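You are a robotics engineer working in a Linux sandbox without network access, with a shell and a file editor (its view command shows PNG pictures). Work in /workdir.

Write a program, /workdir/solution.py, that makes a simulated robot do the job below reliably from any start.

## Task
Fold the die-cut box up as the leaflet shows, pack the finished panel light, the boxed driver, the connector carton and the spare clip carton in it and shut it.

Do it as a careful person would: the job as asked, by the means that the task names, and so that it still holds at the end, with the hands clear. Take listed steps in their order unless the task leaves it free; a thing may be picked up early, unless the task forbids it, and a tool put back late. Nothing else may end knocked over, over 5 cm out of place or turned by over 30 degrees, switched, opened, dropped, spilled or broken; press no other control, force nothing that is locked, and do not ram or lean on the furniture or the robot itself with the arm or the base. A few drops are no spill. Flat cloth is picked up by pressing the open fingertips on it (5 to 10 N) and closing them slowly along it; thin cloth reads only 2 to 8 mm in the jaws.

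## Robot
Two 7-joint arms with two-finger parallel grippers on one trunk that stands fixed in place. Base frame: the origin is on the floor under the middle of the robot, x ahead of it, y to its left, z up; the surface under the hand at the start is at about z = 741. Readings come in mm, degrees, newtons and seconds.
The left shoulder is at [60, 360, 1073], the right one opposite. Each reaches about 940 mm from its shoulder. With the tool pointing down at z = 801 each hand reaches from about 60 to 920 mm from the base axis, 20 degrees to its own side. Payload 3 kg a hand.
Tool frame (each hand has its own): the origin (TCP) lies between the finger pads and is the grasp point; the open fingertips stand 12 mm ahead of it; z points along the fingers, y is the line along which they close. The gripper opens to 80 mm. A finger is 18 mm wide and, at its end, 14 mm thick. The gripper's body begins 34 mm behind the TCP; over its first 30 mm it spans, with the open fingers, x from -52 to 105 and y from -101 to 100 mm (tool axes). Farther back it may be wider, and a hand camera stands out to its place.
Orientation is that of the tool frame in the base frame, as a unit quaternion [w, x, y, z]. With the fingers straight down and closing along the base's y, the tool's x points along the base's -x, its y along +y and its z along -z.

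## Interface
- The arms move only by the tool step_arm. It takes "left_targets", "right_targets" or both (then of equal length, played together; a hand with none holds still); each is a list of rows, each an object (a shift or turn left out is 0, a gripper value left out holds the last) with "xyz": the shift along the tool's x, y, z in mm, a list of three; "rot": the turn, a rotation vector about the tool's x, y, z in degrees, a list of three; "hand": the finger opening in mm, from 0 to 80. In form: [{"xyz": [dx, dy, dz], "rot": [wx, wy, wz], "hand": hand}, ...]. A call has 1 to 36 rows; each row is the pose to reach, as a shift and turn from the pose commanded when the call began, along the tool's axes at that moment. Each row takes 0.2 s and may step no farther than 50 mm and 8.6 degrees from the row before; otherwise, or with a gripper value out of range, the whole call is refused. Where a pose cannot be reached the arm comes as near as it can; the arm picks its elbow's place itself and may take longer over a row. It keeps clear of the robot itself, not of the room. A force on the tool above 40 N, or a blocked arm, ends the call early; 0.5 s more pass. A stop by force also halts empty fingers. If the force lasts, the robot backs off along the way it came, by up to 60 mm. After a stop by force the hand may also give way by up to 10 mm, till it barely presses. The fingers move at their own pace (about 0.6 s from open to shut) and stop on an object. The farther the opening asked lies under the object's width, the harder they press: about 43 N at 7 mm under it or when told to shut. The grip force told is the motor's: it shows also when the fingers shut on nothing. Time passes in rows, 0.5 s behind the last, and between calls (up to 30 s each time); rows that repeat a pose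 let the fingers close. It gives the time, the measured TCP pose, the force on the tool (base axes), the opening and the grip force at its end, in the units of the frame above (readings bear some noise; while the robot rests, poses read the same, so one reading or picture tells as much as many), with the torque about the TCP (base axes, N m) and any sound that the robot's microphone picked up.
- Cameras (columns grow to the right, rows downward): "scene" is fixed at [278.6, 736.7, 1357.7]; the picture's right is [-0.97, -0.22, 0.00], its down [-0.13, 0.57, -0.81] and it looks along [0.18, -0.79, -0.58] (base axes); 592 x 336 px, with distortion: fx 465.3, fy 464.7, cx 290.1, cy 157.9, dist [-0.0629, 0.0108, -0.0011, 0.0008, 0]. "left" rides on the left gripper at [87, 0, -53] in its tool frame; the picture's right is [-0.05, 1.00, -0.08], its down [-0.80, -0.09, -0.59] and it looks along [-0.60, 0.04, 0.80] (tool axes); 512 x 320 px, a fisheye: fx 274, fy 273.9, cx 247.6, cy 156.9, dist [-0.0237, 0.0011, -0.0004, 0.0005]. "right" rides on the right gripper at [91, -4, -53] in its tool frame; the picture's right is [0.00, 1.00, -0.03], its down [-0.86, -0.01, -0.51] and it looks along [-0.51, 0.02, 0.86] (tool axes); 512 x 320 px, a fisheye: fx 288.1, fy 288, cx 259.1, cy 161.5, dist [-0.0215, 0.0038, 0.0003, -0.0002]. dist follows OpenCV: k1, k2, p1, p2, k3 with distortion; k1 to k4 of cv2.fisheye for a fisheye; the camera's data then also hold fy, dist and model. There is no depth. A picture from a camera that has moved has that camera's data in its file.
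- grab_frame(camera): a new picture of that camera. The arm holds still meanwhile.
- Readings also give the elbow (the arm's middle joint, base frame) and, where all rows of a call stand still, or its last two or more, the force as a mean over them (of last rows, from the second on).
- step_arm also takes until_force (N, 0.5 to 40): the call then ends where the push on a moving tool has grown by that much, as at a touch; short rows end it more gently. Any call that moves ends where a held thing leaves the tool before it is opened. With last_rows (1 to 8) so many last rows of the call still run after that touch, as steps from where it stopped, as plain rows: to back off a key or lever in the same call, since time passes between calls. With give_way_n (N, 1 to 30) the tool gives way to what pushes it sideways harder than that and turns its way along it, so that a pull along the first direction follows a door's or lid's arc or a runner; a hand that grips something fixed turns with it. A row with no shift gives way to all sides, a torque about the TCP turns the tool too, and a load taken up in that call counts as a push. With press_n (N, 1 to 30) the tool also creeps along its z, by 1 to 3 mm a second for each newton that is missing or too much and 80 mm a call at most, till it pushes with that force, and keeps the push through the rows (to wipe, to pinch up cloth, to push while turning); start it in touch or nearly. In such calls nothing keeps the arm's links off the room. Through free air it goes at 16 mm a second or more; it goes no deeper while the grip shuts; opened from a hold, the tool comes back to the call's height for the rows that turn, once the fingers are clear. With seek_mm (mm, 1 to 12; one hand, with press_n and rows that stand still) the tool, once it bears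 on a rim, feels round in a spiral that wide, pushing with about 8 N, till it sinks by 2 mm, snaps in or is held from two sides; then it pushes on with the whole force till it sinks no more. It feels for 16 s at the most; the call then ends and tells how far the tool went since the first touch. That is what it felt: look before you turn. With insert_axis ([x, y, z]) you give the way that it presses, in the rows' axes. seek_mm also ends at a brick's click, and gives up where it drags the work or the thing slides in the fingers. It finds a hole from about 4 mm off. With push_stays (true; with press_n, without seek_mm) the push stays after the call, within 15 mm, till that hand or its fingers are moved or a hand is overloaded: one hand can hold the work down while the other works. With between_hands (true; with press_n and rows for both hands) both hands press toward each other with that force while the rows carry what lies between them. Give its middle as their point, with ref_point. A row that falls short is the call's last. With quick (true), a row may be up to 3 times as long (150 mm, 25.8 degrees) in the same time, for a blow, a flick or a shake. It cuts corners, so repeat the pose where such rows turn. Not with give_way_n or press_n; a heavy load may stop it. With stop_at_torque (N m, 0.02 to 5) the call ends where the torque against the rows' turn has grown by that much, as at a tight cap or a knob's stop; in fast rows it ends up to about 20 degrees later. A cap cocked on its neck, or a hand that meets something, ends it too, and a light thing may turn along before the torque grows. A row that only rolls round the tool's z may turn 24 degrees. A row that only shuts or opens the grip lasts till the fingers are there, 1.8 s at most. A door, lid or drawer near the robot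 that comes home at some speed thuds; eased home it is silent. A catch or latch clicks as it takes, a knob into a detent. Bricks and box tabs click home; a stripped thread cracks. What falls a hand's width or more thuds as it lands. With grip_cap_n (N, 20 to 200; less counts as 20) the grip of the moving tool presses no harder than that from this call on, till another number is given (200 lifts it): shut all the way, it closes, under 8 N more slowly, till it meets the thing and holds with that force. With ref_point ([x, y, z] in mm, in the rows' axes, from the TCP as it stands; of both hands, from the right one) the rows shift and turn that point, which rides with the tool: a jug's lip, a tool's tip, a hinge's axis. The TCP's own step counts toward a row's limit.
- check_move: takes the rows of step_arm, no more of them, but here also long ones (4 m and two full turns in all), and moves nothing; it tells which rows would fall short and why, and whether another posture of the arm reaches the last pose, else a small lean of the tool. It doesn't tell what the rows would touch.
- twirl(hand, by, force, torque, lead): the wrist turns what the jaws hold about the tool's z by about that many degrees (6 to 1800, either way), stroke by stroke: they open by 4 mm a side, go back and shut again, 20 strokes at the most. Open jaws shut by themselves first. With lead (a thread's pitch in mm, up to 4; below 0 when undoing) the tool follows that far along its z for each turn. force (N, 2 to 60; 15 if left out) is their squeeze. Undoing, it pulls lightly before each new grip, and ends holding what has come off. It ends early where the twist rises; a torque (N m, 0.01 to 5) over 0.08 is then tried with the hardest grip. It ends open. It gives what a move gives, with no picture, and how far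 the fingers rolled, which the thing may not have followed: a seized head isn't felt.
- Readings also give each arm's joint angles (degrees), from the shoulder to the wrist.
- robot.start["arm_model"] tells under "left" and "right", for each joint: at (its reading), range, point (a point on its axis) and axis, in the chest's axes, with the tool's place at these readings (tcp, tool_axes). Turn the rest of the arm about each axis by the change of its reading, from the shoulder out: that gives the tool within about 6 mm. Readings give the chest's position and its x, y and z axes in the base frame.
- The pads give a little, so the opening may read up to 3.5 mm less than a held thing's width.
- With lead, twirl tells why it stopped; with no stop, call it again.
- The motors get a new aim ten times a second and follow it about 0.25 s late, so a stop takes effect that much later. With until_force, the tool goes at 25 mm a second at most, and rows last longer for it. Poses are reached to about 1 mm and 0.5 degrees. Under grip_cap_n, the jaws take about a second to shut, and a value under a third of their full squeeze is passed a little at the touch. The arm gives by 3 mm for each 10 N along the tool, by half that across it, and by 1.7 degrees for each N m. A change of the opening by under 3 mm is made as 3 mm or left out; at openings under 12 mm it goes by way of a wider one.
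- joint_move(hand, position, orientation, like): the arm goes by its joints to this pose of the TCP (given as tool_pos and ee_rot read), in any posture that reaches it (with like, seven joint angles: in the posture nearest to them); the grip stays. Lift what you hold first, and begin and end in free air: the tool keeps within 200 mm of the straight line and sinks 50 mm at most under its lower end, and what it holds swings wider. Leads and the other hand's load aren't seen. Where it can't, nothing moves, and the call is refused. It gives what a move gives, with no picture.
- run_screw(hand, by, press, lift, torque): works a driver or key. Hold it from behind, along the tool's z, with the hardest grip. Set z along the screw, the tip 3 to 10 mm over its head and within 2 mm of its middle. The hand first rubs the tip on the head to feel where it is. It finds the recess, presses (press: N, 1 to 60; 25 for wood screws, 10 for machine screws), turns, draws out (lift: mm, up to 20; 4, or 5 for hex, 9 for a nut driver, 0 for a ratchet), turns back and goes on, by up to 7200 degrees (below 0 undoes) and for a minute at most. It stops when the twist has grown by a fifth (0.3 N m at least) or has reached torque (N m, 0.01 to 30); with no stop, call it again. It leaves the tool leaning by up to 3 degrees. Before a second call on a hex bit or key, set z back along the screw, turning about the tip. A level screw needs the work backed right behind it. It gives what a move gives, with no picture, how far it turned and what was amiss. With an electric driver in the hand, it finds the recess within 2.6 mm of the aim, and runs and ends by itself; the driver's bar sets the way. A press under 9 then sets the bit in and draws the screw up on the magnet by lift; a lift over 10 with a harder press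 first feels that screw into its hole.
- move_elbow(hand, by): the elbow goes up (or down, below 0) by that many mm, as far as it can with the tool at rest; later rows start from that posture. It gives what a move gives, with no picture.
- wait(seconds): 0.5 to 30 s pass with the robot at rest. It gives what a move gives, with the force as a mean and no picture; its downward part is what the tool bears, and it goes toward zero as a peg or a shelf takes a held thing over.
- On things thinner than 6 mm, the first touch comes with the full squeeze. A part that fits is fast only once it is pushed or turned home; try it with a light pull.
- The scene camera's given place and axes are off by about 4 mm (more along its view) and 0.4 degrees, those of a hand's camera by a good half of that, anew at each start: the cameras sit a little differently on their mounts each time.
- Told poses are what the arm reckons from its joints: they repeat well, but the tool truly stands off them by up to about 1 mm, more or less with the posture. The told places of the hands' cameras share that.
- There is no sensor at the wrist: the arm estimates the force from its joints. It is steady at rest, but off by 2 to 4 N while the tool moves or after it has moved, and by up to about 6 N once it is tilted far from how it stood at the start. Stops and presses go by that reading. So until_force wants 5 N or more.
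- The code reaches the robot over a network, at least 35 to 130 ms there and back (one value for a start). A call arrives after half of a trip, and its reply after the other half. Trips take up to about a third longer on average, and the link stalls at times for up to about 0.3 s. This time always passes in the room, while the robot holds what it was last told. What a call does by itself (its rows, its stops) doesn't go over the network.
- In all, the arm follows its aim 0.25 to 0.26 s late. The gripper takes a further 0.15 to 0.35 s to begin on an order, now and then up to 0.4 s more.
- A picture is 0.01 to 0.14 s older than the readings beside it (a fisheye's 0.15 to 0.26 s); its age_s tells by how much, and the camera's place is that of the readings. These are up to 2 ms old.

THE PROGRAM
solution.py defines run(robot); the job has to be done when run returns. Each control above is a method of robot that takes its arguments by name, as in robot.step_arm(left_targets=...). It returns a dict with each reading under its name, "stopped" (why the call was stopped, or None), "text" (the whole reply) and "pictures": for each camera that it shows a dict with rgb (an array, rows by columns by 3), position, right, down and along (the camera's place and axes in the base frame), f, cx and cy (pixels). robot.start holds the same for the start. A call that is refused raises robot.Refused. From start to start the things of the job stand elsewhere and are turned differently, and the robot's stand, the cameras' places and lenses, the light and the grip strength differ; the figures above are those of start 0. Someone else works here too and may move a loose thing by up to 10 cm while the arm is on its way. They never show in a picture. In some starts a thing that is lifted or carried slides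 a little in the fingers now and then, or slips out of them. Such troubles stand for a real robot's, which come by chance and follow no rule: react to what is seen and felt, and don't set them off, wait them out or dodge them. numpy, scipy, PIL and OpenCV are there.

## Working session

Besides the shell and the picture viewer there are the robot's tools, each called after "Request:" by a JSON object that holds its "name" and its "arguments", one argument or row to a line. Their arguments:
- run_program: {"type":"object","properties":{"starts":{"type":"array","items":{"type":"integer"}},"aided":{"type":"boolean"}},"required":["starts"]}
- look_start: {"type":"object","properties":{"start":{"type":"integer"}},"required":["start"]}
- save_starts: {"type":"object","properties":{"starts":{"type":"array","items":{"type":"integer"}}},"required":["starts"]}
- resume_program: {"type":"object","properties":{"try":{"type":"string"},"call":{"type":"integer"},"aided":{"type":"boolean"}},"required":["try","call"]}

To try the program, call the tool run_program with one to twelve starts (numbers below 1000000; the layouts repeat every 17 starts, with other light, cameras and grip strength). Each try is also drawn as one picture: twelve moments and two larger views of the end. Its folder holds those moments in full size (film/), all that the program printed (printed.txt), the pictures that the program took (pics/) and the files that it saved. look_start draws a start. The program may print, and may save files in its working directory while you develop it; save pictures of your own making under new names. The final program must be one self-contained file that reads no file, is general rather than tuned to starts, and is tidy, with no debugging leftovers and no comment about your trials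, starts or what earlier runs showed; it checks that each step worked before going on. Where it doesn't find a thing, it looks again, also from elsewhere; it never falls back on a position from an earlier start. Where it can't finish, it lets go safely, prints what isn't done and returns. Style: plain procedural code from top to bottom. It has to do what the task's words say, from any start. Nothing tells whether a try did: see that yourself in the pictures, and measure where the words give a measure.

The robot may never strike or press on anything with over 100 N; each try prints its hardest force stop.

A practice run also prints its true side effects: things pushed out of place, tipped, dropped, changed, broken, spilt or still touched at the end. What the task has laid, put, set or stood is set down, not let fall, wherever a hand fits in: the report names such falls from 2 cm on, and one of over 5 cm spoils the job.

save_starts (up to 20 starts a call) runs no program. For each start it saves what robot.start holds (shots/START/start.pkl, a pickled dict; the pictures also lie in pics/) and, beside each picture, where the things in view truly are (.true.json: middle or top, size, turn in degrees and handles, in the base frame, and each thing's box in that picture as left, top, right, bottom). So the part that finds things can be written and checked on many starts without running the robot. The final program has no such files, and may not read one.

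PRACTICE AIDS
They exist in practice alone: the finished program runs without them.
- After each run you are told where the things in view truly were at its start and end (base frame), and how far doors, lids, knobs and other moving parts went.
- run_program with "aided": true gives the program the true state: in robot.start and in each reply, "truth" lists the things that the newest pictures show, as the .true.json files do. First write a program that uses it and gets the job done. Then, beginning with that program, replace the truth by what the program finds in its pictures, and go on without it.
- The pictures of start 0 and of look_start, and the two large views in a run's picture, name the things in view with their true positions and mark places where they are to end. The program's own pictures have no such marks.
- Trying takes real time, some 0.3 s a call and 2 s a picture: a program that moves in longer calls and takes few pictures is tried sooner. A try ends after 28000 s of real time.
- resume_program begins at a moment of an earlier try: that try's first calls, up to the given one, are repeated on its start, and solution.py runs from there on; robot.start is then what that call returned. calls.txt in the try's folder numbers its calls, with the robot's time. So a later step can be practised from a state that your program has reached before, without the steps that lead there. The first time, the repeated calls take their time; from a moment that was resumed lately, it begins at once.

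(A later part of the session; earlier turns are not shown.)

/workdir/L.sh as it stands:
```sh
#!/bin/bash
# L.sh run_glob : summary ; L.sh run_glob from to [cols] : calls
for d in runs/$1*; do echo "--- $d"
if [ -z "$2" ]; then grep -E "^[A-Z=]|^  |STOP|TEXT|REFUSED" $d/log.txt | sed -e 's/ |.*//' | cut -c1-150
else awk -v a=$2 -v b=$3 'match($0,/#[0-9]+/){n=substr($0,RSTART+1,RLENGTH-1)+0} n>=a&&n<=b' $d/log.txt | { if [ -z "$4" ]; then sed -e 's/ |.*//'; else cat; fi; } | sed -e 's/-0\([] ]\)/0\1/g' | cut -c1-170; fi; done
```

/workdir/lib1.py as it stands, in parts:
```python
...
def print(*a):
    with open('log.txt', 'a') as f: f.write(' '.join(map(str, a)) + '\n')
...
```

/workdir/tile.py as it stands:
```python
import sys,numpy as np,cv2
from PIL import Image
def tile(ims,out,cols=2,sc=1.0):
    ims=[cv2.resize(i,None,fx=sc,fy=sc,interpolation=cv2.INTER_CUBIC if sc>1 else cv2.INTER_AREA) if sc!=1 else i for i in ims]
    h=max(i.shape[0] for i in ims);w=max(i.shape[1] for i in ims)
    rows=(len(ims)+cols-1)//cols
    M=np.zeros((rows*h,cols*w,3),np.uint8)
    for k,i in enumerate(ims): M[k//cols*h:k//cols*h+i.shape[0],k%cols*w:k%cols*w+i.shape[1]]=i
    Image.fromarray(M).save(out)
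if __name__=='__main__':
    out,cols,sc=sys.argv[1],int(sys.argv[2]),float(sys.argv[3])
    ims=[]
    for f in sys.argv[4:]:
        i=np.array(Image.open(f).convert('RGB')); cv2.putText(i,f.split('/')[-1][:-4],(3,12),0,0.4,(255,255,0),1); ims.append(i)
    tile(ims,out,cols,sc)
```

```bash
cd /workdir && ./L.sh 072
```

```text
--- runs/072_start12
== #212 fold_ears t=400 real=392
== #217 fold_ear 1 1 t=410 real=401
LOOK #230 l 0.90 [483 23 731 -11.7] err[0.9 -0.2 0.2 0.2] fs=84(83) ffe=92(92) fbe=-7 nbe=-6 
== #230 fold_ear -1 1 t=442 real=452
LOOK #243 l 0.92 [484 24 731 -11.9] err[0.4 0.8 0.2 0.2] fbe=-7 ns=83(82) nfe=93(93) nbe=-6 
LOOK #253 lr 0.87 [485 23 731 -11.7] err[1.5 0.3 0.2 0.4] ffe=92 fbe=-7 
== #258 fold_ear 1 -1 t=496 real=526
LOOK #271 r 0.73 [484 25 731 -12.2] err[0.5 1.2 0.2 0.1] fs=84(83) ffe=92 fbe=88(88) ns=83 nfe=93 
== #271 fold_ear -1 -1 t=530 real=578
LOOK #284 r 0.81 [485 26 731 -11.7] err[0.4 2.4 0.2 0.5] fs=84 ffe=92 ns=83(82) nfe=93 nbe=91(91) 
LOOK #295 lr 0.85 [486 24 731 -11.7] err[1.3 0.7 0.2 0.4] ffe=92 fbe=88 
== #295 fold_front t=576 real=641
LOOK #311 l 0.79 [485 25 731 -11.9] err[-0.3 0.4 0.2 0.3] fro=-0(1) led=29(29) inn=4 fs=84 ffe=92 fbe=88 ns=83 nfe=93 nbe=91 
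LOOK #322 l 0.80 [485 26 731 -11.8] err[-0.2 0.5 0.2 0.1] fro=43 led=33(31) fs=84 ffe=92 fbe=88 ns=83 nfe=93 nbe=91 
== #322 roll_front t=632 real=720
 #333 roll_fron l [0.8 87.2 43.4] e[1 -1 1] F[-0 -1 2] w22.8/3.6 o[-0 -1 -1] STOP in row 20 (left hand): the held thing left the tool; the commanded p
== #334 lock_front t=659 real=763
 #348 TEXT heard: click, click
LOOK #357 lr 0.70 [484 26 731 -11.9] err[3.0 -0.4 0.2 0.2] fro=90 led=83 inn=97 ffe=90 fbe=87 OVERRIDE
== #357 crease_lid t=700 real=830
== #357 shift_tray 90 t=700 real=830
LOOK #371 lr 0.69 [509 91 731 -8.5] err[2.1 0.3 0.2 0.3] fro=90 led=83 inn=97 ffe=90 fbe=87 
== #372 stand_up wing -1 42.5 8.5 81 t=722 real=850
LOOK #388 l 0.86 [513 92 731 -9.6] err[-0.1 -0.0 0.2 -0.1] fs=89 fbe=87 ns=90 nw=37(36) nfe=90 nbe=90 
LOOK #395 l 0.90 [512 93 731 -9.2] err[-0.8 1.4 0.2 0.3] fs=89 fbe=87 ns=90 nw=84(85) nfe=90 nbe=90 
LOOK #406 lr 0.82 [514 92 731 -9.6] err[2.4 -0.2 0.2 0.3] fro=90 led=83 inn=97 fs=89 ffe=90 nfe=90 
== #406 stand_up wing 1 42.5 8.5 81 t=787 real=924
LOOK #425 r 0.75 [510 90 731 -9.5] err[-1.4 -0.5 0.2 0.5] inn=97 fs=89 fw=9(4) fbe=87 ns=90 nw=83 nbe=90 
LOOK #437 r 0.71 [509 89 731 -9.8] err[-2.4 -0.5 0.2 0.6] inn=97 fs=89 fw=35(33) fbe=87 ns=90 nw=83 nbe=90 
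LOOK #444 r 0.73 [509 89 731 -10.2] err[-2.2 -0.3 0.2 0.3] inn=97 fs=89 fw=85(85) fbe=87 ns=90 nw=83 nbe=90 
LOOK #456 lr 0.83 [515 91 731 -10.3] err[2.0 -0.0 0.2 0.1] fro=90 led=83 inn=97 fs=89 fw=85 ffe=90 nfe=90 
== #459 raise_back t=891 real=1049
LOOK #469 r 0.84 [515 91 731 -10.3] err[1.4 1.2 0.2 -0.1] fro=90 led=83 inn=97 bac=14(14) ns=90 nw=83 nfe=90 nbe=90 
== #469 fold_flap t=912 real=1105
== #469 hook_under 229.5 t=912 real=1105
LOOK #497 lr 0.71 [514 91 731 -10.0] err[3.2 -0.5 0.2 0.4] fro=90 led=83 inn=97 lid=-3 fla=93(97) fw=85 ffe=90 nfe=90 OVERRIDE
== #497 pack_lamp t=969 real=1214
== #497 shift_tray 82.69760103909152 t=969 real=1214
LOOK #511 lr 0.71 [511 83 731 -8.6] err[2.6 -0.3 0.2 0.3] fro=90 led=83 inn=97 lid=-3 fla=93 fw=84 ffe=90 fbe=87 
== #514 take_lamp t=996 real=1238
FIND lamp 522 384 820 err[-0.0 1.9 0.2 -0.2]
== #525 lay_lamp t=1014 real=1282
LOOK #543 l 0.85 [505 83 731 -8.5] err[4.0 -0.2 0.2 0.3] fro=90 led=83 inn=96 bac=3 lid=-3 fla=92 fw=84 ffe=90 nw=83 nfe=90 OVERRIDE
FIND lamp in box [34.4 -6.4]
  true finished  [34 -8 21] yaw 182 tilt 180
  true boxed dri [30 -552 11] yaw -8 tilt 0
  true connector [213 -568 10] yaw -170 tilt 0
  true spare cli [297 -424 10] yaw -86 tilt 0
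LOOK #553 l 0.84 [505 83 731 -8.5] err[3.9 -0.4 0.2 0.3] fro=90 led=83 inn=96 bac=3 lid=-3 fla=92 fw=84 ffe=90 nw=83 nfe=90 OVERRIDE
FIND lamp in box [27.  -9.5]
  true finished  [26 -11 21] yaw 182 tilt 180
  true boxed dri [31 -553 11] yaw -8 tilt 0
  true connector [213 -568 10] yaw -170 tilt 0
  true spare cli [298 -425 10] yaw -86 tilt 0
== #559 pack_cartons t=1083 real=1447
LOOK #563 lr 0.68 [507 83 731 -8.0] err[2.9 -0.1 0.2 0.5] fro=90 led=83 inn=96 bac=3 lid=-3 fla=92 fw=84 fbe=87 nw=83 nbe=90 
== #563 pack_carton boxed driver 0 -24 t=1085 real=1450
FIND boxed dri [455 -467] -17 h22 s1.00 err[1.8 0.7 0]
== #582 pack_carton connector carton 1 38 t=1131 real=1494
FIND connector [632 -510] 181 h20 s1.10 err[1.5 0.3 -0]
== #601 pack_carton spare clip carton 1 15 t=1178 real=1542
FIND spare cli [738 -382] 85 h20 s0.97 err[1.6 -0.5 0]
LOOK #622 lr 0.67 [507 83 731 -8.0] err[2.6 -0.4 0.2 0.5] fro=90 led=83 inn=96 bac=3 lid=-3 fla=92 fw=84 fbe=87 nw=83 nbe=90 
== #622 shut_lid t=1224 real=1584
LOOK #640 lr 0.70 [509 83 731 -8.2] err[2.3 -0.1 0.2 0.2] fro=90 led=83 inn=96 bac=9(8) fla=86 fw=84 fbe=87 nw=83 nbe=90 
== #640 hook_under 185.2 t=1255 real=1649
FAIL Stuck('the lid jammed') shut_lid:1442 < rest:1570
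LOOK #651 end [509 83 731 -8.2] err[1.9 -16.4 0.2 -0.1] fro=90 led=83 inn=96 bac=90 lid=39 fla=116 fs=89 fw=84 ffe=90 fbe=90 ns=90 nw=82 nbe=90 
  end finished  [24 6 21] yaw 181 tilt 180
  end boxed dri [-84 -41 14] yaw -90 tilt 0
  end spare cli [-86 30 13] yaw 181 tilt 0
```

```bash
cd /workdir; ./L.sh 072 311 352; ./L.sh 072 511 651 | grep -v "^  "
```

```text
--- runs/072_start12
LOOK #311 l 0.79 [485 25 731 -11.9] err[-0.3 0.4 0.2 0.3] fro=-0(1) led=29(29) inn=4 fs=84 ffe=92 fbe=88 ns=83 nfe=93 nbe=91 
 #312 hover l [0.2 187.3 99.8] e[0 0 0] F[0 -2 0] w49.8/0.1 o[-1 -9 19] 
 #313 hover l [0.6 187.9 32.5] e[1 0 -1] F[0 -1 0] w49.8/0.1 o[-2 -9 19] 
 #314 crease_fr l [-0.1 152.1 47.1] e[0 0 1] F[0 1 1] w16.5/0.6 o[-1 -9 20] 
 #315 crease_fr l [-0.2 152.2 47.0] e[0 0 1] F[1 0 1] w3.0/26.8 o[-1 -9 19] 
 #316 crease_fr l [-0.9 98.8 97.2] e[-1 2 5] F[-3 7 11] w3.0/27.1 o[-3 -9 22] 
 #317 crease_fr l [-0.6 134.3 84.4] e[-1 1 3] F[-2 4 6] w3.0/27.0 o[-3 -9 22] 
 #318 crease_fr l [-1.0 134.1 84.1] e[-1 1 3] F[1 0 1] w39.9/0.0 o[-3 -9 22] 
 #319 crease_fr l [-0.6 133.4 130.4] e[-1 1 0] F[0 0 -1] w39.9/0.0 o[-4 -9 23] 
 #320 overlook l [-40.2 150.2 165.8] e[0 0 1] F[0 -1 0] w79.9/0.0 o[-2 -10 22] 
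LOOK #322 l 0.80 [485 26 731 -11.8] err[-0.2 0.5 0.2 0.1] fro=43 led=33(31) fs=84 ffe=92 fbe=88 ns=83 nfe=93 nbe=91 
== #322 roll_front t=632 real=720
 #323 hover l [-0.5 207.0 124.6] e[-1 0 0] F[-1 1 0] w29.7/0.0 o[-2 -7 21] 
 #324 hover l [0.7 206.6 95.1] e[1 0 1] F[-1 0 0] w29.7/0.1 o[-3 -7 22] 
 #325 roll_fron l [-0.4 112.1 69.8] e[0 0 0] F[0 -1 2] w59.4/0.1 o[-2 -7 22] 
 #326 roll_fron l [0.5 100.2 64.5] e[0 1 0] F[0 -1 1] w39.6/1.9 o[-2 -6 21] 
 #327 roll_fron l [0.3 87.7 60.9] e[0 1 0] F[0 1 2] w40.3/3.7 o[-2 -6 21] 
 #328 roll_fron l [0.4 85.4 61.5] e[0 0 2] F[-1 -3 7] w39.6/2.1 o[-2 -7 21] 
 #329 stand_asi r [2.3 -135.4 116.5] e[-1 0 -9] F[0 -1 -1] w0.0/19.3 o[-2 -2 5] 
 #330 set_elbow r [2.2 -135.3 116.1] e[0 0 0] F[1 -2 0] w0.0/19.3 o[-2 -3 6] 
 #331 stand_asi r [2.6 -155.6 204.4] e[0 -1 -1] F[0 -2 0] w0.0/19.0 o[0 -1 4] 
 #332 stand_asi r [30.2 -228.3 235.2] e[0 2 0] F[-1 -2 0] w79.5/0.1 o[-1 -2 5] 
 #333 roll_fron l [0.8 87.2 43.4] e[1 -1 1] F[0 -1 2] w22.8/3.6 o[0 -1 -1] STOP in row 20 (left hand): the held thing left the tool; the commanded pose is now the measure
 #334 roll_fron l [0.6 87.9 43.6] e[1 0 1] F[0 -2 3] w22.8/4.5 o[0 -1 -1] 
== #334 lock_front t=659 real=763
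 #335 lock_fron l [0.2 84.5 28.8] e[0 1 1] F[0 0 4] w30.4/2.9 o[0 -1 -1] 
 #336 lock_fron l [0.2 89.3 28.5] e[0 0 1] F[0 0 4] w30.4/2.0 o[0 -1 -1] 
 #337 lock_fron l [0.1 89.4 28.5] e[0 0 0] F[0 1 4] w21.8/22.0 o[0 -1 -1] 
 #338 lock_fron l [-0.0 89.0 28.2] e[0 0 0] F[0 -1 4] w30.4/0.9 o[1 -1 -1] 
 #339 lock_fron l [-0.2 89.2 28.2] e[0 0 0] F[-1 2 4] w17.2/27.2 o[1 -1 -1] 
 #340 lock_fron l [0.5 91.9 28.5] e[1 0 1] F[0 -1 2] w30.0/0.9 o[0 -1 -1] 
 #341 lock_fron l [-0.0 92.0 28.4] e[0 0 0] F[0 -1 2] w12.9/23.1 o[0 -1 0] 
 #342 lock_fron l [0.3 92.2 28.4] e[0 0 0] F[0 -1 2] w30.0/1.0 o[0 -1 0] 
 #343 lock_fron l [0.1 92.3 28.0] e[0 0 0] F[0 0 0] w9.2/26.1 o[0 -1 0] 
 #344 lock_fron l [-0.3 94.8 28.1] e[0 0 0] F[-1 -1 0] w30.4/0.0 o[0 -1 0] 
 #345 lock_fron l [-0.3 94.8 28.0] e[0 0 0] F[-1 -1 0] w9.2/26.7 o[0 -1 0] 
 #346 lock_fron l [-0.3 94.8 28.0] e[0 0 0] F[-1 0 0] w9.2/16.2 o[0 -1 0] 
 #347 lock_fron l [-0.1 94.7 27.8] e[0 0 0] F[-6 1 13] w9.2/15.8 o[0 -1 0] 
 #348 lock_fron l [0.3 94.6 25.4] e[0 0 -2] F[-6 1 18] w9.2/16.6 o[0 -1 0] 
 #348 TEXT heard: click, click
 #349 lock_fron l [-0.3 94.7 97.0] e[-1 0 -8] F[1 -1 0] w40.3/0.0 o[0 -3 0] 
 #350 stand_asi l [-0.1 134.3 125.1] e[0 -1 0] F[0 -1 -1] w40.3/0.0 o[0 -2 0] 
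 #351 set_elbow l [-0.1 134.2 125.0] e[0 0 0] F[0 -1 0] w40.3/0.1 o[0 -2 1] 
 #352 stand_asi l [-0.7 155.5 205.0] e[0 0 0] F[1 -1 -1] w40.3/0.0 o[0 -2 1] 
--- runs/072_start12
LOOK #511 lr 0.71 [511 83 731 -8.6] err[2.6 -0.3 0.2 0.3] fro=90 led=83 inn=97 lid=-3 fla=93 fw=84 ffe=90 fbe=87 
 #512 hover r [0.8 -334.8 110.4] e[1 0 0] F[0 -1 2] w39.9/0.0 o[2 -1 -1] 
 #513 hover r [-0.1 -334.4 32.4] e[0 0 -1] F[0 -1 1] w39.9/0.0 o[1 -1 0] 
 #514 pinch_fla r [-0.3 -335.3 32.5] e[0 -1 0] F[0 -1 1] w2.6/27.7 o[1 -1 0] 
== #514 take_lamp t=996 real=1238
 #515 take_lamp l [-70.9 211.8 334.2] e[-1 0 -1] F[0 -1 0] w79.9/0.1 o[-1 -1 0] 
 #518 take_lamp l [-54.5 376.9 335.2] e[0 1 0] F[-1 -2 0] w79.9/0.1 o[0 -1 1] 
FIND lamp 522 384 820 err[-0.0 1.9 0.2 -0.2]
 #521 take_lamp l [-34.3 299.0 247.5] e[-1 -1 1] F[1 -2 -1] w70.0/0.0 o[-1 0 0] 
 #522 take_lamp l [-33.1 299.7 196.5] e[1 0 0] F[1 -3 1] w70.0/0.1 o[-1 -1 -1] 
 #523 take_lamp l [-33.5 300.0 146.5] e[0 0 0] F[0 -1 2] w70.0/0.0 o[-1 0 0] 
 #524 take_lamp l [-33.3 299.7 147.0] e[0 0 0] F[0 -1 2] w35.6/26.8 o[-1 -2 1] 
 #525 take_lamp l [-33.9 299.2 232.5] e[0 0 0] F[1 -1 -1] w35.6/27.5 o[-1 -2 -2] 
== #525 lay_lamp t=1014 real=1282
 #526 lay_lamp l [25.4 101.6 136.1] e[1 1 0] F[2 -2 -1] w35.6/27.1 o[-1 -1 0] 
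 #527 lay_lamp l [26.0 100.8 113.4] e[2 0 0] F[2 -3 -2] w35.6/26.8 o[-1 -1 1] 
 #528 lay_lamp l [26.3 100.8 87.1] e[2 0 7] F[2 -1 -1] w35.6/27.2 o[-1 0 1] touch
 #529 lay_lamp l [25.5 101.5 87.1] e[-1 1 0] F[2 -2 0] w54.5/0.1 o[-1 -1 1] 
 #530 lay_lamp l [25.7 146.2 159.0] e[-1 0 0] F[2 -3 -1] w54.5/0.0 o[-1 -1 2] 
 #531 lay_lamp l [24.9 133.9 110.0] e[0 -1 0] F[1 -1 1] w0.0/21.3 o[0 -1 0] 
 #532 lay_lamp l [24.8 98.7 92.2] e[0 1 0] F[0 -1 0] w0.0/21.0 o[1 -2 0] 
 #533 hover l [25.2 -34.2 92.9] e[0 1 1] F[1 -1 1] w0.0/21.1 o[0 -2 0] 
 #534 hover l [24.7 -35.7 66.5] e[0 -1 0] F[2 0 2] w0.0/20.7 o[1 -2 1] 
 #535 slide_lam l [24.7 -35.1 54.1] e[0 0 9] F[1 -1 2] w0.0/21.1 o[1 -2 1] touch
 #536 slide_lam l [26.2 -64.6 50.5] e[2 0 -4] F[1 3 7] w0.0/21.3 o[0 -2 1] 
 #537 slide_lam l [24.8 -64.1 106.5] e[-1 0 -3] F[2 0 0] w0.0/21.4 o[0 -2 0] 
 #538 stand_asi l [25.1 134.8 126.5] e[0 0 0] F[0 -2 0] w0.0/21.5 o[0 -3 0] 
 #539 set_elbow l [24.8 134.3 126.6] e[0 0 0] F[0 -1 -1] w0.0/21.2 o[0 -3 0] 
 #540 stand_asi l [25.5 155.4 205.2] e[1 0 0] F[1 -2 -1] w0.0/21.0 o[1 -2 0] 
 #541 stand_asi l [29.8 149.5 235.0] e[0 -1 0] F[0 -1 0] w79.9/0.1 o[1 -2 0] 
LOOK #543 l 0.85 [505 83 731 -8.5] err[4.0 -0.2 0.2 0.3] fro=90 led=83 inn=96 bac=3 lid=-3 fla=92 fw=84 ffe=90 nw=83 nfe=90 OVERRIDE
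FIND lamp in box [34.4 -6.4]
 #544 hover l [34.0 -5.4 91.2] e[0 1 -1] F[1 -1 0] w0.0/20.2 o[0 -1 0] 
 #545 hover l [34.2 -7.1 65.6] e[0 -1 0] F[3 0 1] w0.0/20.6 o[0 -2 0] 
 #546 slide_lam l [34.8 -6.3 50.6] e[0 0 6] F[2 -1 3] w0.0/20.3 o[0 -2 -1] touch
 #547 slide_lam l [26.9 -9.3 50.9] e[0 1 0] F[2 -2 6] w0.0/19.9 o[0 -2 0] 
 #548 slide_lam l [26.9 -8.8 107.5] e[0 1 -2] F[1 -2 -1] w0.0/20.4 o[0 -2 0] 
 #549 stand_asi l [26.2 134.2 128.1] e[-1 -1 1] F[0 -2 0] w0.0/20.3 o[0 -3 0] 
 #550 stand_asi l [27.1 154.7 205.5] e[0 0 0] F[0 -1 1] w0.0/19.9 o[0 -3 0] 
 #551 stand_asi l [29.3 149.4 234.5] e[-1 -1 0] F[0 -1 0] w79.9/0.2 o[0 -2 0] 
LOOK #553 l 0.84 [505 83 731 -8.5] err[3.9 -0.4 0.2 0.3] fro=90 led=83 inn=96 bac=3 lid=-3 fla=92 fw=84 ffe=90 nw=83 nfe=90 OVERRIDE
FIND lamp in box [27.  -9.5]
 #554 stand_asi l [30.0 300.3 235.5] e[0 0 1] F[1 -1 2] w79.9/0.1 o[-1 -2 0] 
 #555 pack_lamp r [5.4 -334.6 32.8] e[0 -1 0] F[-1 -1 0] w39.9/0.1 o[2 -1 1] 
 #556 stand_asi r [5.2 -349.6 125.1] e[0 0 0] F[-1 1 -1] w39.9/0.1 o[1 -1 1] 
 #557 set_elbow r [5.2 -349.7 125.1] e[0 0 0] F[-1 0 -1] w39.9/0.0 o[1 -1 1] 
 #558 stand_asi r [5.1 -369.8 204.5] e[0 0 -1] F[-1 -1 -2] w39.9/0.1 o[1 -1 0] 
 #559 stand_asi r [30.8 -229.9 236.1] e[1 0 1] F[0 -2 -1] w79.9/0.0 o[0 -1 1] 
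== #559 pack_cartons t=1083 real=1447
LOOK #563 lr 0.68 [507 83 731 -8.0] err[2.9 -0.1 0.2 0.5] fro=90 led=83 inn=96 bac=3 lid=-3 fla=92 fw=84 fbe=87 nw=83 nbe=90 
== #563 pack_carton boxed driver 0 -24 t=1085 real=1450
 #564 spot_cart r [-49.0 -563.7 178.6] e[0 -1 -1] F[-1 -1 1] w79.9/0.1 o[1 -1 0] 
FIND boxed dri [455 -467] -17 h22 s1.00 err[1.8 0.7 0]
 #567 take_cart r [25.0 -551.4 149.4] e[0 1 -1] F[-1 -1 0] w79.9/0.0 o[1 -1 0] 
 #568 set_elbow r [25.1 -551.5 149.5] e[0 0 0] F[-2 -1 0] w79.9/0.1 o[1 -1 0] 
 #569 take_cart r [24.4 -551.6 49.5] e[0 0 0] F[1 0 1] w79.9/0.0 o[1 0 1] 
 #570 take_cart r [24.4 -552.3 20.5] e[0 0 0] F[-1 -1 1] w79.9/0.1 o[2 0 1] 
 #571 take_cart r [24.3 -552.2 20.5] e[0 0 0] F[-1 1 0] w68.6/16.3 o[2 0 1] 
 #572 take_cart r [24.8 -552.2 95.0] e[0 0 0] F[0 -2 -1] w68.6/15.9 o[1 0 1] 
 #573 lower_car r [-84.9 -23.9 96.8] e[2 0 -1] F[-2 -1 0] w68.6/15.4 o[1 0 1] 
 #574 lower_car r [-85.0 -23.6 87.4] e[1 0 -1] F[0 -1 -1] w68.6/16.3 o[1 0 1] 
 #575 lower_car r [-84.5 -23.8 32.9] e[2 0 -1] F[-1 0 0] w68.6/15.9 o[1 0 1] 
 #576 lower_car r [-84.2 -23.9 23.2] e[2 0 4] F[-1 -2 0] w68.6/15.9 o[1 0 1] touch
 #577 lower_car r [-84.2 -23.9 23.2] e[0 0 0] F[-2 -2 0] w73.6/0.1 o[1 0 1] 
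 #578 lower_car r [-84.8 -24.4 95.2] e[-1 0 0] F[1 -1 0] w73.6/0.1 o[1 0 1] 
 #579 nudge r [-86.5 33.9 75.4] e[0 1 0] F[0 -1 0] w45.9/0.1 o[1 0 1] 
 #580 nudge r [-87.1 32.6 25.9] e[-1 0 0] F[0 -1 1] w0.0/15.2 o[1 0 1] 
 #581 nudge r [-86.4 -5.4 25.2] e[0 0 -1] F[-1 0 1] w0.0/15.2 o[1 0 1] 
 #582 nudge r [-86.9 -1.9 94.1] e[0 -1 -1] F[0 -1 0] w0.0/15.5 o[1 0 1] 
== #582 pack_carton connector carton 1 38 t=1131 real=1494
 #583 spot_cart r [133.6 -585.1 176.1] e[0 0 -4] F[-1 -1 0] w79.9/0.1 o[1 0 0] 
 #584 set_elbow r [133.6 -585.3 175.8] e[0 0 0] F[-1 0 -1] w79.9/0.2 o[1 0 0] 
FIND connector [632 -510] 181 h20 s1.10 err[1.5 0.3 0]
 #587 take_cart r [207.3 -568.5 150.4] e[1 1 0] F[-2 -3 1] w52.1/0.0 o[1 0 1] 
 #588 take_cart r [206.4 -569.2 50.2] e[0 0 0] F[-1 -2 0] w48.8/0.1 o[2 -1 1] 
 #589 take_cart r [206.0 -569.3 20.0] e[0 0 0] F[1 -2 2] w48.8/0.1 o[1 -1 1] 
 #590 take_cart r [206.1 -569.2 19.9] e[0 0 0] F[1 -2 2] w29.0/18.1 o[1 0 1] 
 #591 take_cart r [205.7 -569.1 94.1] e[-1 0 -1] F[1 -3 0] w29.0/17.5 o[1 -1 1] 
 #592 lower_car r [-88.7 36.8 97.6] e[-2 -1 0] F[0 0 0] w29.0/17.7 o[1 -1 1] 
 #593 lower_car r [-88.6 37.1 89.0] e[-2 -1 1] F[-1 0 1] w29.0/17.5 o[1 -1 1] 
 #594 lower_car r [-88.7 37.1 34.5] e[-2 -1 0] F[1 -2 0] w29.0/17.3 o[1 -1 1] 
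 #595 lower_car r [-88.5 37.6 22.9] e[-2 0 4] F[0 -1 0] w29.0/17.6 o[1 -1 1] touch
 #596 lower_car r [-88.5 37.6 22.8] e[0 0 0] F[0 -1 0] w34.0/0.1 o[1 -1 1] 
 #597 lower_car r [-88.7 37.2 94.5] e[0 0 0] F[-1 -1 -1] w34.0/0.1 o[1 -1 1] 
 #598 nudge r [-85.9 1.5 75.6] e[1 -1 1] F[-1 -1 1] w0.0/4.2 o[0 -1 0] 
 #599 nudge r [-86.5 2.6 25.0] e[0 1 -1] F[0 0 2] w0.0/4.4 o[0 -1 0] 
 #600 nudge r [-86.2 35.4 25.5] e[0 0 0] F[-1 -2 1] w0.0/3.9 o[0 -1 0] 
 #601 nudge r [-86.4 31.1 94.8] e[0 0 0] F[-1 -1 0] w0.0/4.1 o[0 -1 0] 
== #601 pack_carton spare clip carton 1 15 t=1178 real=1542
 #602 spot_cart r [222.2 -438.3 180.2] e[2 2 0] F[-1 -1 0] w79.9/0.0 o[0 -1 0] 
FIND spare cli [738 -382] 85 h20 s0.97 err[1.6 -0.5 0]
 #605 take_cart r [292.4 -428.0 149.1] e[0 0 -1] F[-2 -1 0] w54.5/0.0 o[0 -1 0] 
 #606 take_cart r [293.1 -427.2 51.5] e[0 0 1] F[0 -1 0] w54.5/0.1 o[0 -1 0] 
 #607 take_cart r [292.7 -426.9 19.5] e[0 1 0] F[0 -1 0] w54.5/0.0 o[1 -2 0] 
 #608 take_cart r [292.5 -426.9 19.5] e[0 1 -1] F[0 -1 0] w33.0/15.9 o[1 -2 0] 
 #609 take_cart r [292.7 -427.1 95.0] e[0 1 0] F[0 -1 0] w33.0/15.4 o[0 -2 0] 
 #610 lower_car r [-85.7 15.3 97.5] e[1 0 -1] F[1 -2 0] w33.0/15.7 o[0 -2 1] 
 #611 lower_car r [-85.7 15.7 87.5] e[1 1 0] F[0 -3 0] w33.0/15.5 o[0 -1 1] 
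 #612 lower_car r [-85.7 15.2 33.5] e[1 0 0] F[0 -1 1] w33.0/16.3 o[0 -1 1] 
 #613 lower_car r [-86.0 16.0 22.5] e[1 1 3] F[0 -1 1] w33.0/15.8 o[0 -1 1] touch
 #614 lower_car r [-85.9 16.2 22.9] e[0 0 0] F[0 -1 2] w38.0/0.1 o[0 -1 1] 
 #615 lower_car r [-86.0 16.1 94.9] e[0 0 0] F[1 -1 1] w38.0/0.1 o[0 -2 1] 
 #616 stand_asi r [-86.5 -134.8 125.2] e[-1 0 0] F[-1 -1 0] w38.0/0.0 o[0 -1 0] 
 #617 stand_asi r [-86.0 -155.2 204.6] e[0 0 0] F[0 -1 0] w38.0/0.0 o[0 -2 0] 
 #618 stand_asi r [29.9 -231.0 235.4] e[0 -1 0] F[-2 1 0] w79.9/0.1 o[0 -2 0] 
LOOK #622 lr 0.67 [507 83 731 -8.0] err[2.6 -0.4 0.2 0.5] fro=90 led=83 inn=96 bac=3 lid=-3 fla=92 fw=84 fbe=87 nw=83 nbe=90 
== #622 shut_lid t=1224 real=1584
 #623 hover l [-119.8 39.2 98.6] e[0 -1 -1] F[1 -2 0] w28.1/0.0 o[0 0 -2] 
 #624 hover l [-119.7 41.0 42.9] e[0 1 0] F[1 0 1] w28.1/0.0 o[0 -1 -1] 
 #625 pinch_sid l [-119.8 40.7 43.0] e[0 0 0] F[1 -2 1] w3.0/27.0 o[0 -1 -1] 
 #626 hover r [-0.1 -334.1 110.5] e[0 1 0] F[0 -3 0] w39.9/0.0 o[0 -1 1] 
 #627 hover r [-0.2 -333.8 33.2] e[0 1 0] F[0 -2 0] w39.9/0.0 o[1 -1 0] 
 #628 pinch_fla r [-0.2 -334.0 33.5] e[0 0 0] F[1 -2 0] w2.6/26.7 o[0 0 0] 
 #629 ease_lid_ r [-0.3 -210.0 223.6] e[0 0 1] F[0 -1 -1] w2.6/27.1 o[0 -2 3] 
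 #630 ease_lid_ r [-0.7 -312.6 137.6] e[-1 -1 0] F[0 -1 0] w39.9/0.1 o[0 -1 0] 
 #631 let_side_ l [-119.9 40.6 42.9] e[0 0 0] F[0 -1 0] w28.1/0.0 o[0 -1 0] 
 #632 let_side_ l [-120.3 41.3 105.2] e[-1 0 0] F[2 -1 0] w28.1/0.0 o[-1 -1 0] 
 #633 stand_asi l [-120.6 134.8 125.5] e[0 0 0] F[1 -2 1] w28.1/0.1 o[-1 0 1] 
 #634 stand_asi l [-119.7 154.6 205.0] e[1 0 0] F[0 -1 -1] w28.1/0.0 o[0 0 0] 
 #635 stand_asi l [30.1 230.7 234.5] e[0 1 0] F[0 -2 1] w79.9/0.1 o[1 -2 0] 
 #636 stand_asi l [28.9 300.0 234.6] e[-1 0 0] F[1 0 1] w79.9/0.0 o[1 -1 0] 
LOOK #640 lr 0.70 [509 83 731 -8.2] err[2.3 -0.1 0.2 0.2] fro=90 led=83 inn=96 bac=9(8) fla=86 fw=84 fbe=87 nw=83 nbe=90 
== #640 hook_under 185.2 t=1255 real=1649
 #641 hook_unde r [0.9 -340.7 172.6] e[1 0 0] F[-1 -1 -2] w75.9/0.1 o[1 0 1] 
 #642 set_elbow r [0.9 -340.7 172.8] e[0 0 0] F[1 -3 0] w75.9/0.1 o[0 0 1] 
 #643 hook_unde r [0.8 -338.1 76.5] e[1 0 0] F[0 -3 2] w75.9/0.0 o[0 0 1] 
 #644 hook_unde r [-0.0 -300.0 49.0] e[0 -1 0] F[2 -4 1] w75.9/0.1 o[0 0 1] 
 #645 shut_lid r [-1.9 -47.1 243.9] e[-2 0 0] F[1 -4 1] w75.9/0.8 o[0 -1 1] 
 #646 shut_lid r [-1.2 -50.3 217.2] e[-1 0 0] F[0 -5 1] w75.9/0.2 o[0 0 1] 
 #647 shut_lid r [-0.8 10.6 177.1] e[-1 0 1] F[-1 -4 2] w55.4/0.7 o[1 0 1] 
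 #648 shut_lid r [0.1 22.7 171.2] e[0 -27 37] F[0 -2 3] w55.4/1.1 o[1 -1 1] touch
FAIL Stuck('the lid jammed') shut_lid:1442 < rest:1570
LOOK #651 end [509 83 731 -8.2] err[1.9 -16.4 0.2 -0.1] fro=90 led=83 inn=96 bac=90 lid=39 fla=116 fs=89 fw=84 ffe=90 fbe=90 ns=90 nw=82 nbe=90 
```

```bash
cd /workdir && cat old/m_close.py 2>/dev/null || cat m_close.py; cat old/f5.py 2>/dev/null || cat f5.py; tail -40 runs/066*/log.txt | cut -c1-200; python3 -c "
from PIL import Image
im=Image.open('runs/072_start12/film.png');print(im.size)
"; ls runs/072_start12/pics | tail -6
```

```text
def run(robot):
    init(robot)
    S['B'] = (np.array([500, 69, 731.0]), rot(Z, -10.3))
    S['n'] = 0
    p, R = S['cmd']['left']
    go('left', [(p, R, 26)] * 4 + [(p + Z * 70, R, 26), (P(0, 170, 160), T(90, 0, 20), 0), (P(0, 330, 170), T(90, 0, 40), 0)], free=True)
    swing()
    go('right', [behind(102, 150, -45), corner(105, 90, more=12)], step=8)
    for t0, t in ((105, 130), (130, 150), (150, 163), (163, 169)):
        r = go('right', [corner(k, np.interp(k, [105, 130], [95, 106]), dv=np.interp(k, [105, 160], [0, 10])) for k in np.linspace(t0, t, 8)], until_force=12)
        truth(('left',))
        if r['stopped']: return
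    for t0, t in ((169, 175), (175, 181)):
        r = go('right', [behind(k, 140, -10, 76) for k in np.linspace(t0, t, 8)], until_force=12, step=4)
        truth(('left',))
    go('right', [S['cmd']['right']] * 10, press_n=12)
    truth(('left',))
    go('right', [rise('right', 130)], step=5)
    truth(('left',))

def pinch_side(v):
    hover('left', P(-120, v, 44), T(90), 26, 100, q3=10)
    go('left', [(P(-120, v, 44), T(90), 0)] * 5, grip_cap_n=200)

def on_lid(a, u, r, up):
    return P(*(np.array([u, -97.5, 1.5]) + r * arc(a) + up * arc(a + 90)))

def raise_back():
    h = 'right'
    at = lambda a, w: (on_lid(a, 117, 170, 30), T(270, 0, a - 18), w)
    hover(h, *at(0, 30), 110, q3=25)
    go(h, [at(0, 0)] * 5, grip_cap_n=200)
    go(h, [at(a, 0) for a in np.linspace(0, 64, 24)])
    truth((h, 'left'))
    go(h, [at(a, 0) for a in np.linspace(60, 29, 7)] + [at(29, 30)] * 4)
    p, R, w = at(29, 30)
    go(h, [(p - R[:, 2] * 60, R, w)], free=True, step=15)
    return truth((h, 'left'))

def fold_flap(a0):
    h = 'right'
    def at(a, flap, w, out=26):
        return on_lid(a, 0, 238.2, 0) + D(*arc(a + flap)) * out, T(180, 0, a + flap - 90), w
    go(h, [(on_lid(a0, 40, 260, 140), T(220, 0, -20), 76), at(a0, 12, 76, 85)], free=True)
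    go(h, [at(a0, 12, 76)], step=10)
    go(h, [at(a0 + 6, 6, 40), at(a0 + 12, 0, 10)] + [at(a0 + 12, 0, 0)] * 4, step=10)
    truth((h, 'left'))
    go(h, [at(a0 + 12 - t * (a0 + 11), t * 90, 0) for t in np.linspace(0, 1, 20)] + [at(1, f, 0) for f in (97, 104, 111, 118)])
    truth((h, 'left'))
    go(h, [at(1 + t * 24, 118 - t * 58, 0) for t in np.linspace(0, 1, 10)] + [at(25, 60, 40)] * 4 + [at(25, 60, 40, 100)], free=True)
    return truth((h, 'left'))

def press_flap(tops):
    h = 'right'
    def at(f, r, lean, w):
        R = T(180, 0, lean)
        return on_lid(0, 0, 238.2, 0) + D(*(arc(f) * r - 1.5 * arc(f + 90))) - R @ [0, -w / 2, 12.4], R, w
    go(h, [at(118, 14, 28, 8), at(118, 16, 24, 14), at(118, 19, 18, 20), at(120, 23, 12, 26), at(122, 27, 6, 32), at(125, 30, 0, 36)])
    for top in tops:
        go(h, [at(f, 30, 0, 36) for f in np.linspace(125, top, 12)])
        truth((h,))
        go(h, [at(f, 30, 0, 36) for f in np.linspace(top, 105, 6)])
    p, R, w = at(80, 30, 0, 50)
    go(h, [(p, R, w), (p + Z * 90, R, w)], step=10, free=True)
    truth((h,))

def lid_point(a, b, r, off=1.5):
    return P(*(np.array([0, -97.5, 1.5]) + 53 * arc(a) + r * arc(a + b) - off * arc(a + b + 90)))

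def relift():
    h = 'right'
    def at(a, flap, w, out=32):
        return on_lid(a, 0, 238.2, 0) + D(*arc(a + flap)) * out, T(180, 0, a + flap - 90), w
    go(h, [at(0, 92, 40, 80), at(0, 92, 40)] + [at(0, 92, 0)] * 5, step=15)
    go(h, [at(t * 56, 92 - 17 * t, 0) for t in np.linspace(0, 1, 14)])
    go(h, [at(t * 56, 92 - 17 * t, 0) for t in np.linspace(1, 0.25, 8)] + [at(14, 88, 40)] * 4 + [at(14, 88, 40, 80)], free=True)
    truth((h, 'left'))

def behind(t, r, lean=-35, w=76):
    R = T(180, 0, lean)
    return lid_point(min(t, 90), max(t - 90, 0), r) - R @ [0, -w / 2, 12.4], R, w

def swing():
    h = 'right'
    go(h, [(behind(4, 215)[0] + Z * 110, *behind(4, 215)[1:])], free=True)
    elbow(h, 0)
    go(h, [behind(10, 215)], step=15)
    go(h, [behind(4.5, 210), behind(4.5, 176)], until_force=6, step=4)
    go(h, [behind(t, np.interp(t, [5, 30, 90], [176, 168, 160])) for t in np.linspace(5, 60, 16)])
    go(h, [behind(t, np.interp(t, [5, 30, 90], [176, 168, 160])) for t in np.linspace(60, 100, 12)])
    truth((h, 'left'))

def corner(t, f, r=130, e=26, dv=0, more=0):
    a = np.radians(f)
    d = np.array([185.2 + e * np.cos(a) + 1.5 * np.sin(a) - r, e * np.sin(a) - 1.5 * np.cos(a) + 1.5])
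    p, R, w = behind(t, r, t - 180 + np.degrees(np.arctan2(d[1], d[0])), np.hypot(*d) + more)
    return p + D(0, dv, 0), R, w
#1 784s l [1.5, 328.9, 170.4] e [1.5, -1.1, 0.4] 0.3 F [1, -1, 0] w 0.0 21 q [-13, 17, -2, 124, 40, 65, -141] o [0, 1, 0] 
#2 785s r [-0.5, -341.8, 160.9] e [-0.5, -0.9, 0.2] 0.3 F [0, -2, 0] w 75.9 0 q [81, -37, -88, 164, -6, 16, 8] o [1, -1, 0] 
elbow right -88.4 -31.5
#4 790s r [-0.5, -337.6, 78.7] e [-0.5, 0.0, 0.2] 0.5 F [1, -3, 3] w 75.9 0 q [38, 13, -29, 152, 87, 39, -61] o [1, -2, 0] 
#5 793s r [-0.4, -302.2, 50.5] e [-0.4, -0.3, 0.6] 0.4 F [0, -5, 1] w 75.9 0 q [39, 20, -24, 148, 96, 39, -64] o [1, -2, 0] 
#6 797s r [0.7, -183.4, 220.9] e [0.7, -0.1, 0.3] 0.4 F [0, -4, 0] w 75.9 1 q [46, -5, -17, 148, 64, 28, -17] o [1, -2, 0] 
#7 800s r [0.5, -47.4, 244.7] e [0.5, -0.2, 0.4] 0.4 F [0, -5, 1] w 75.9 0 q [50, 6, -10, 132, 62, 25, -2] o [1, -2, -1] 
#9 TRUTH  BaWa=88 InWa=96 Li=10 LiFl=90 WaTo=84 lBaEa=90 lLiWi=86 lSi=89 rBaEa=90 rLiWi=86 rSi=90 [([502.0, 75.0, 733.0], 170.0, 0)]
#10 802s r [0.3, -50.6, 217.6] e [0.3, -0.4, 0.7] 0.2 F [1, -5, 2] w 75.9 0 q [46, 9, -8, 133, 95, 31, -35] o [1, -2, -1] 
#11 805s r [0.5, 11.1, 177.8] e [0.5, -0.1, 0.9] 0.2 F [1, -3, 3] w 55.8 1 q [64, 22, -19, 121, 44, 27, 19] o [2, -2, 0] 
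#12 TRUTH  BaWa=90 FrWa=90 InWa=96 Li=38 LiFl=110 WaTo=84 lLiWi=86 lSi=89 rBaEa=90 rLiWi=86 rSi=90 [([502.0, 76.0, 733.0], 170.0, 0)]
#13 808s r [1.0, 49.9, 135.3] e [1.0, -0.5, 1.4] 0.2 F [-1, -4, 2] w 55.8 1 q [71, 36, -27, 103, 24, 45, 42] o [2, -2, -1] 
#14 TRUTH  BaWa=90 FrWa=90 InWa=96 Li=59 LiFl=106 WaTo=84 lBaEa=90 lLiWi=87 lSi=89 rLiWi=88 rSi=90 [([502.0, 76.0, 733.0], 170.0, 0)]
#15 811s r [0.5, 66.5, 102.2] e [0.5, 0.0, 1.7] 0.3 F [0, -1, 2] w 55.4 0 q [72, 48, -29, 88, 18, 60, 50] o [1, -2, -1] 
#16 TRUTH  BaWa=90 FrWa=90 InWa=96 Li=72 LiFl=102 WaTo=84 lLiWi=87 lSi=89 rBaEa=90 rLiWi=88 rSi=90 [([502.0, 76.0, 733.0], 170.0, 0)]
#17 813s r [0.5, 70.3, 85.3] e [0.5, -0.1, 1.2] 0.4 F [-1, 0, 3] w 55.4 1 q [71, 54, -28, 80, 16, 67, 52] o [1, -1, -1] 
#18 TRUTH  BaWa=90 FrWa=90 InWa=96 Li=79 LiFl=102 WaTo=84 lLiWi=88 rBaEa=90 rLiWi=88 rSi=90 [([502.0, 76.0, 733.0], 170.0, 0)]
#19 816s r [0.2, 76.8, 87.7] e [0.2, -0.3, 0.7] 0.2 F [-1, -1, 2] w 75.2 0 q [65, 41, -18, 102, 32, 33, 36] o [1, -1, -2] 
#20 TRUTH  BaWa=90 FrWa=90 InWa=96 Li=85 LiFl=94 WaTo=84 lLiWi=88 rBaEa=90 rLiWi=88 rSi=90 [([502.0, 76.0, 733.0], 170.0, 0)]
#21 818s r [0.5, 77.5, 74.2] e [0.5, -0.2, 1.8] 0.2 F [-1, -2, 2] w 75.2 0 q [64, 43, -18, 101, 33, 32, 35] o [2, -1, -2] 
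#22 TRUTH  BaWa=90 FrWa=90 InWa=96 Li=91 LiFl=93 WaTo=84 lLiWi=88 lSi=89 rBaEa=90 rLiWi=88 rSi=90 [([502.0, 76.0, 733.0], 170.0, 0)]
#23 821s r [0.9, 78.2, 71.4] e [0.9, 0.5, -1.0] 0.8 F [-1, -7, 11] w 75.9 1 q [65, 44, -18, 101, 32, 33, 36] o [2, -1, -2] 
#24 TRUTH  BaWa=90 FrWa=90 InWa=96 Li=92 LiFl=93 WaTo=84 lLiWi=88 lSi=90 rBaEa=90 rLiWi=88 rSi=90 [([502.0, 76.0, 733.0], 170.0, 0)]
#25 824s r [0.7, 78.3, 125.1] e [-0.2, 0.1, -4.9] 1.0 F [0, -3, 0] w 75.6 0 q [66, 37, -20, 103, 29, 36, 38] o [2, -1, -2] 
#26 TRUTH  BaWa=90 FrWa=90 InWa=96 Li=92 LiFl=93 WaTo=84 lLiWi=88 lSi=90 rBaEa=90 rLiWi=88 rSi=90 [([502.0, 76.0, 733.0], 170.0, 0)]
(1280, 1000)
710_scene.json
710_scene.png
711_left.json
711_left.png
712_right.json
712_right.png
```

```bash
cd /workdir && python3 tile.py v/a.png 2 1.3 runs/072_start12/pics/710_scene.png runs/072_start12/pics/711_left.png runs/072_start12/pics/712_right.png $(ls runs/072_start12/pics/*_left.png | tail -3 | head -1)
```

```text
(no output)
```

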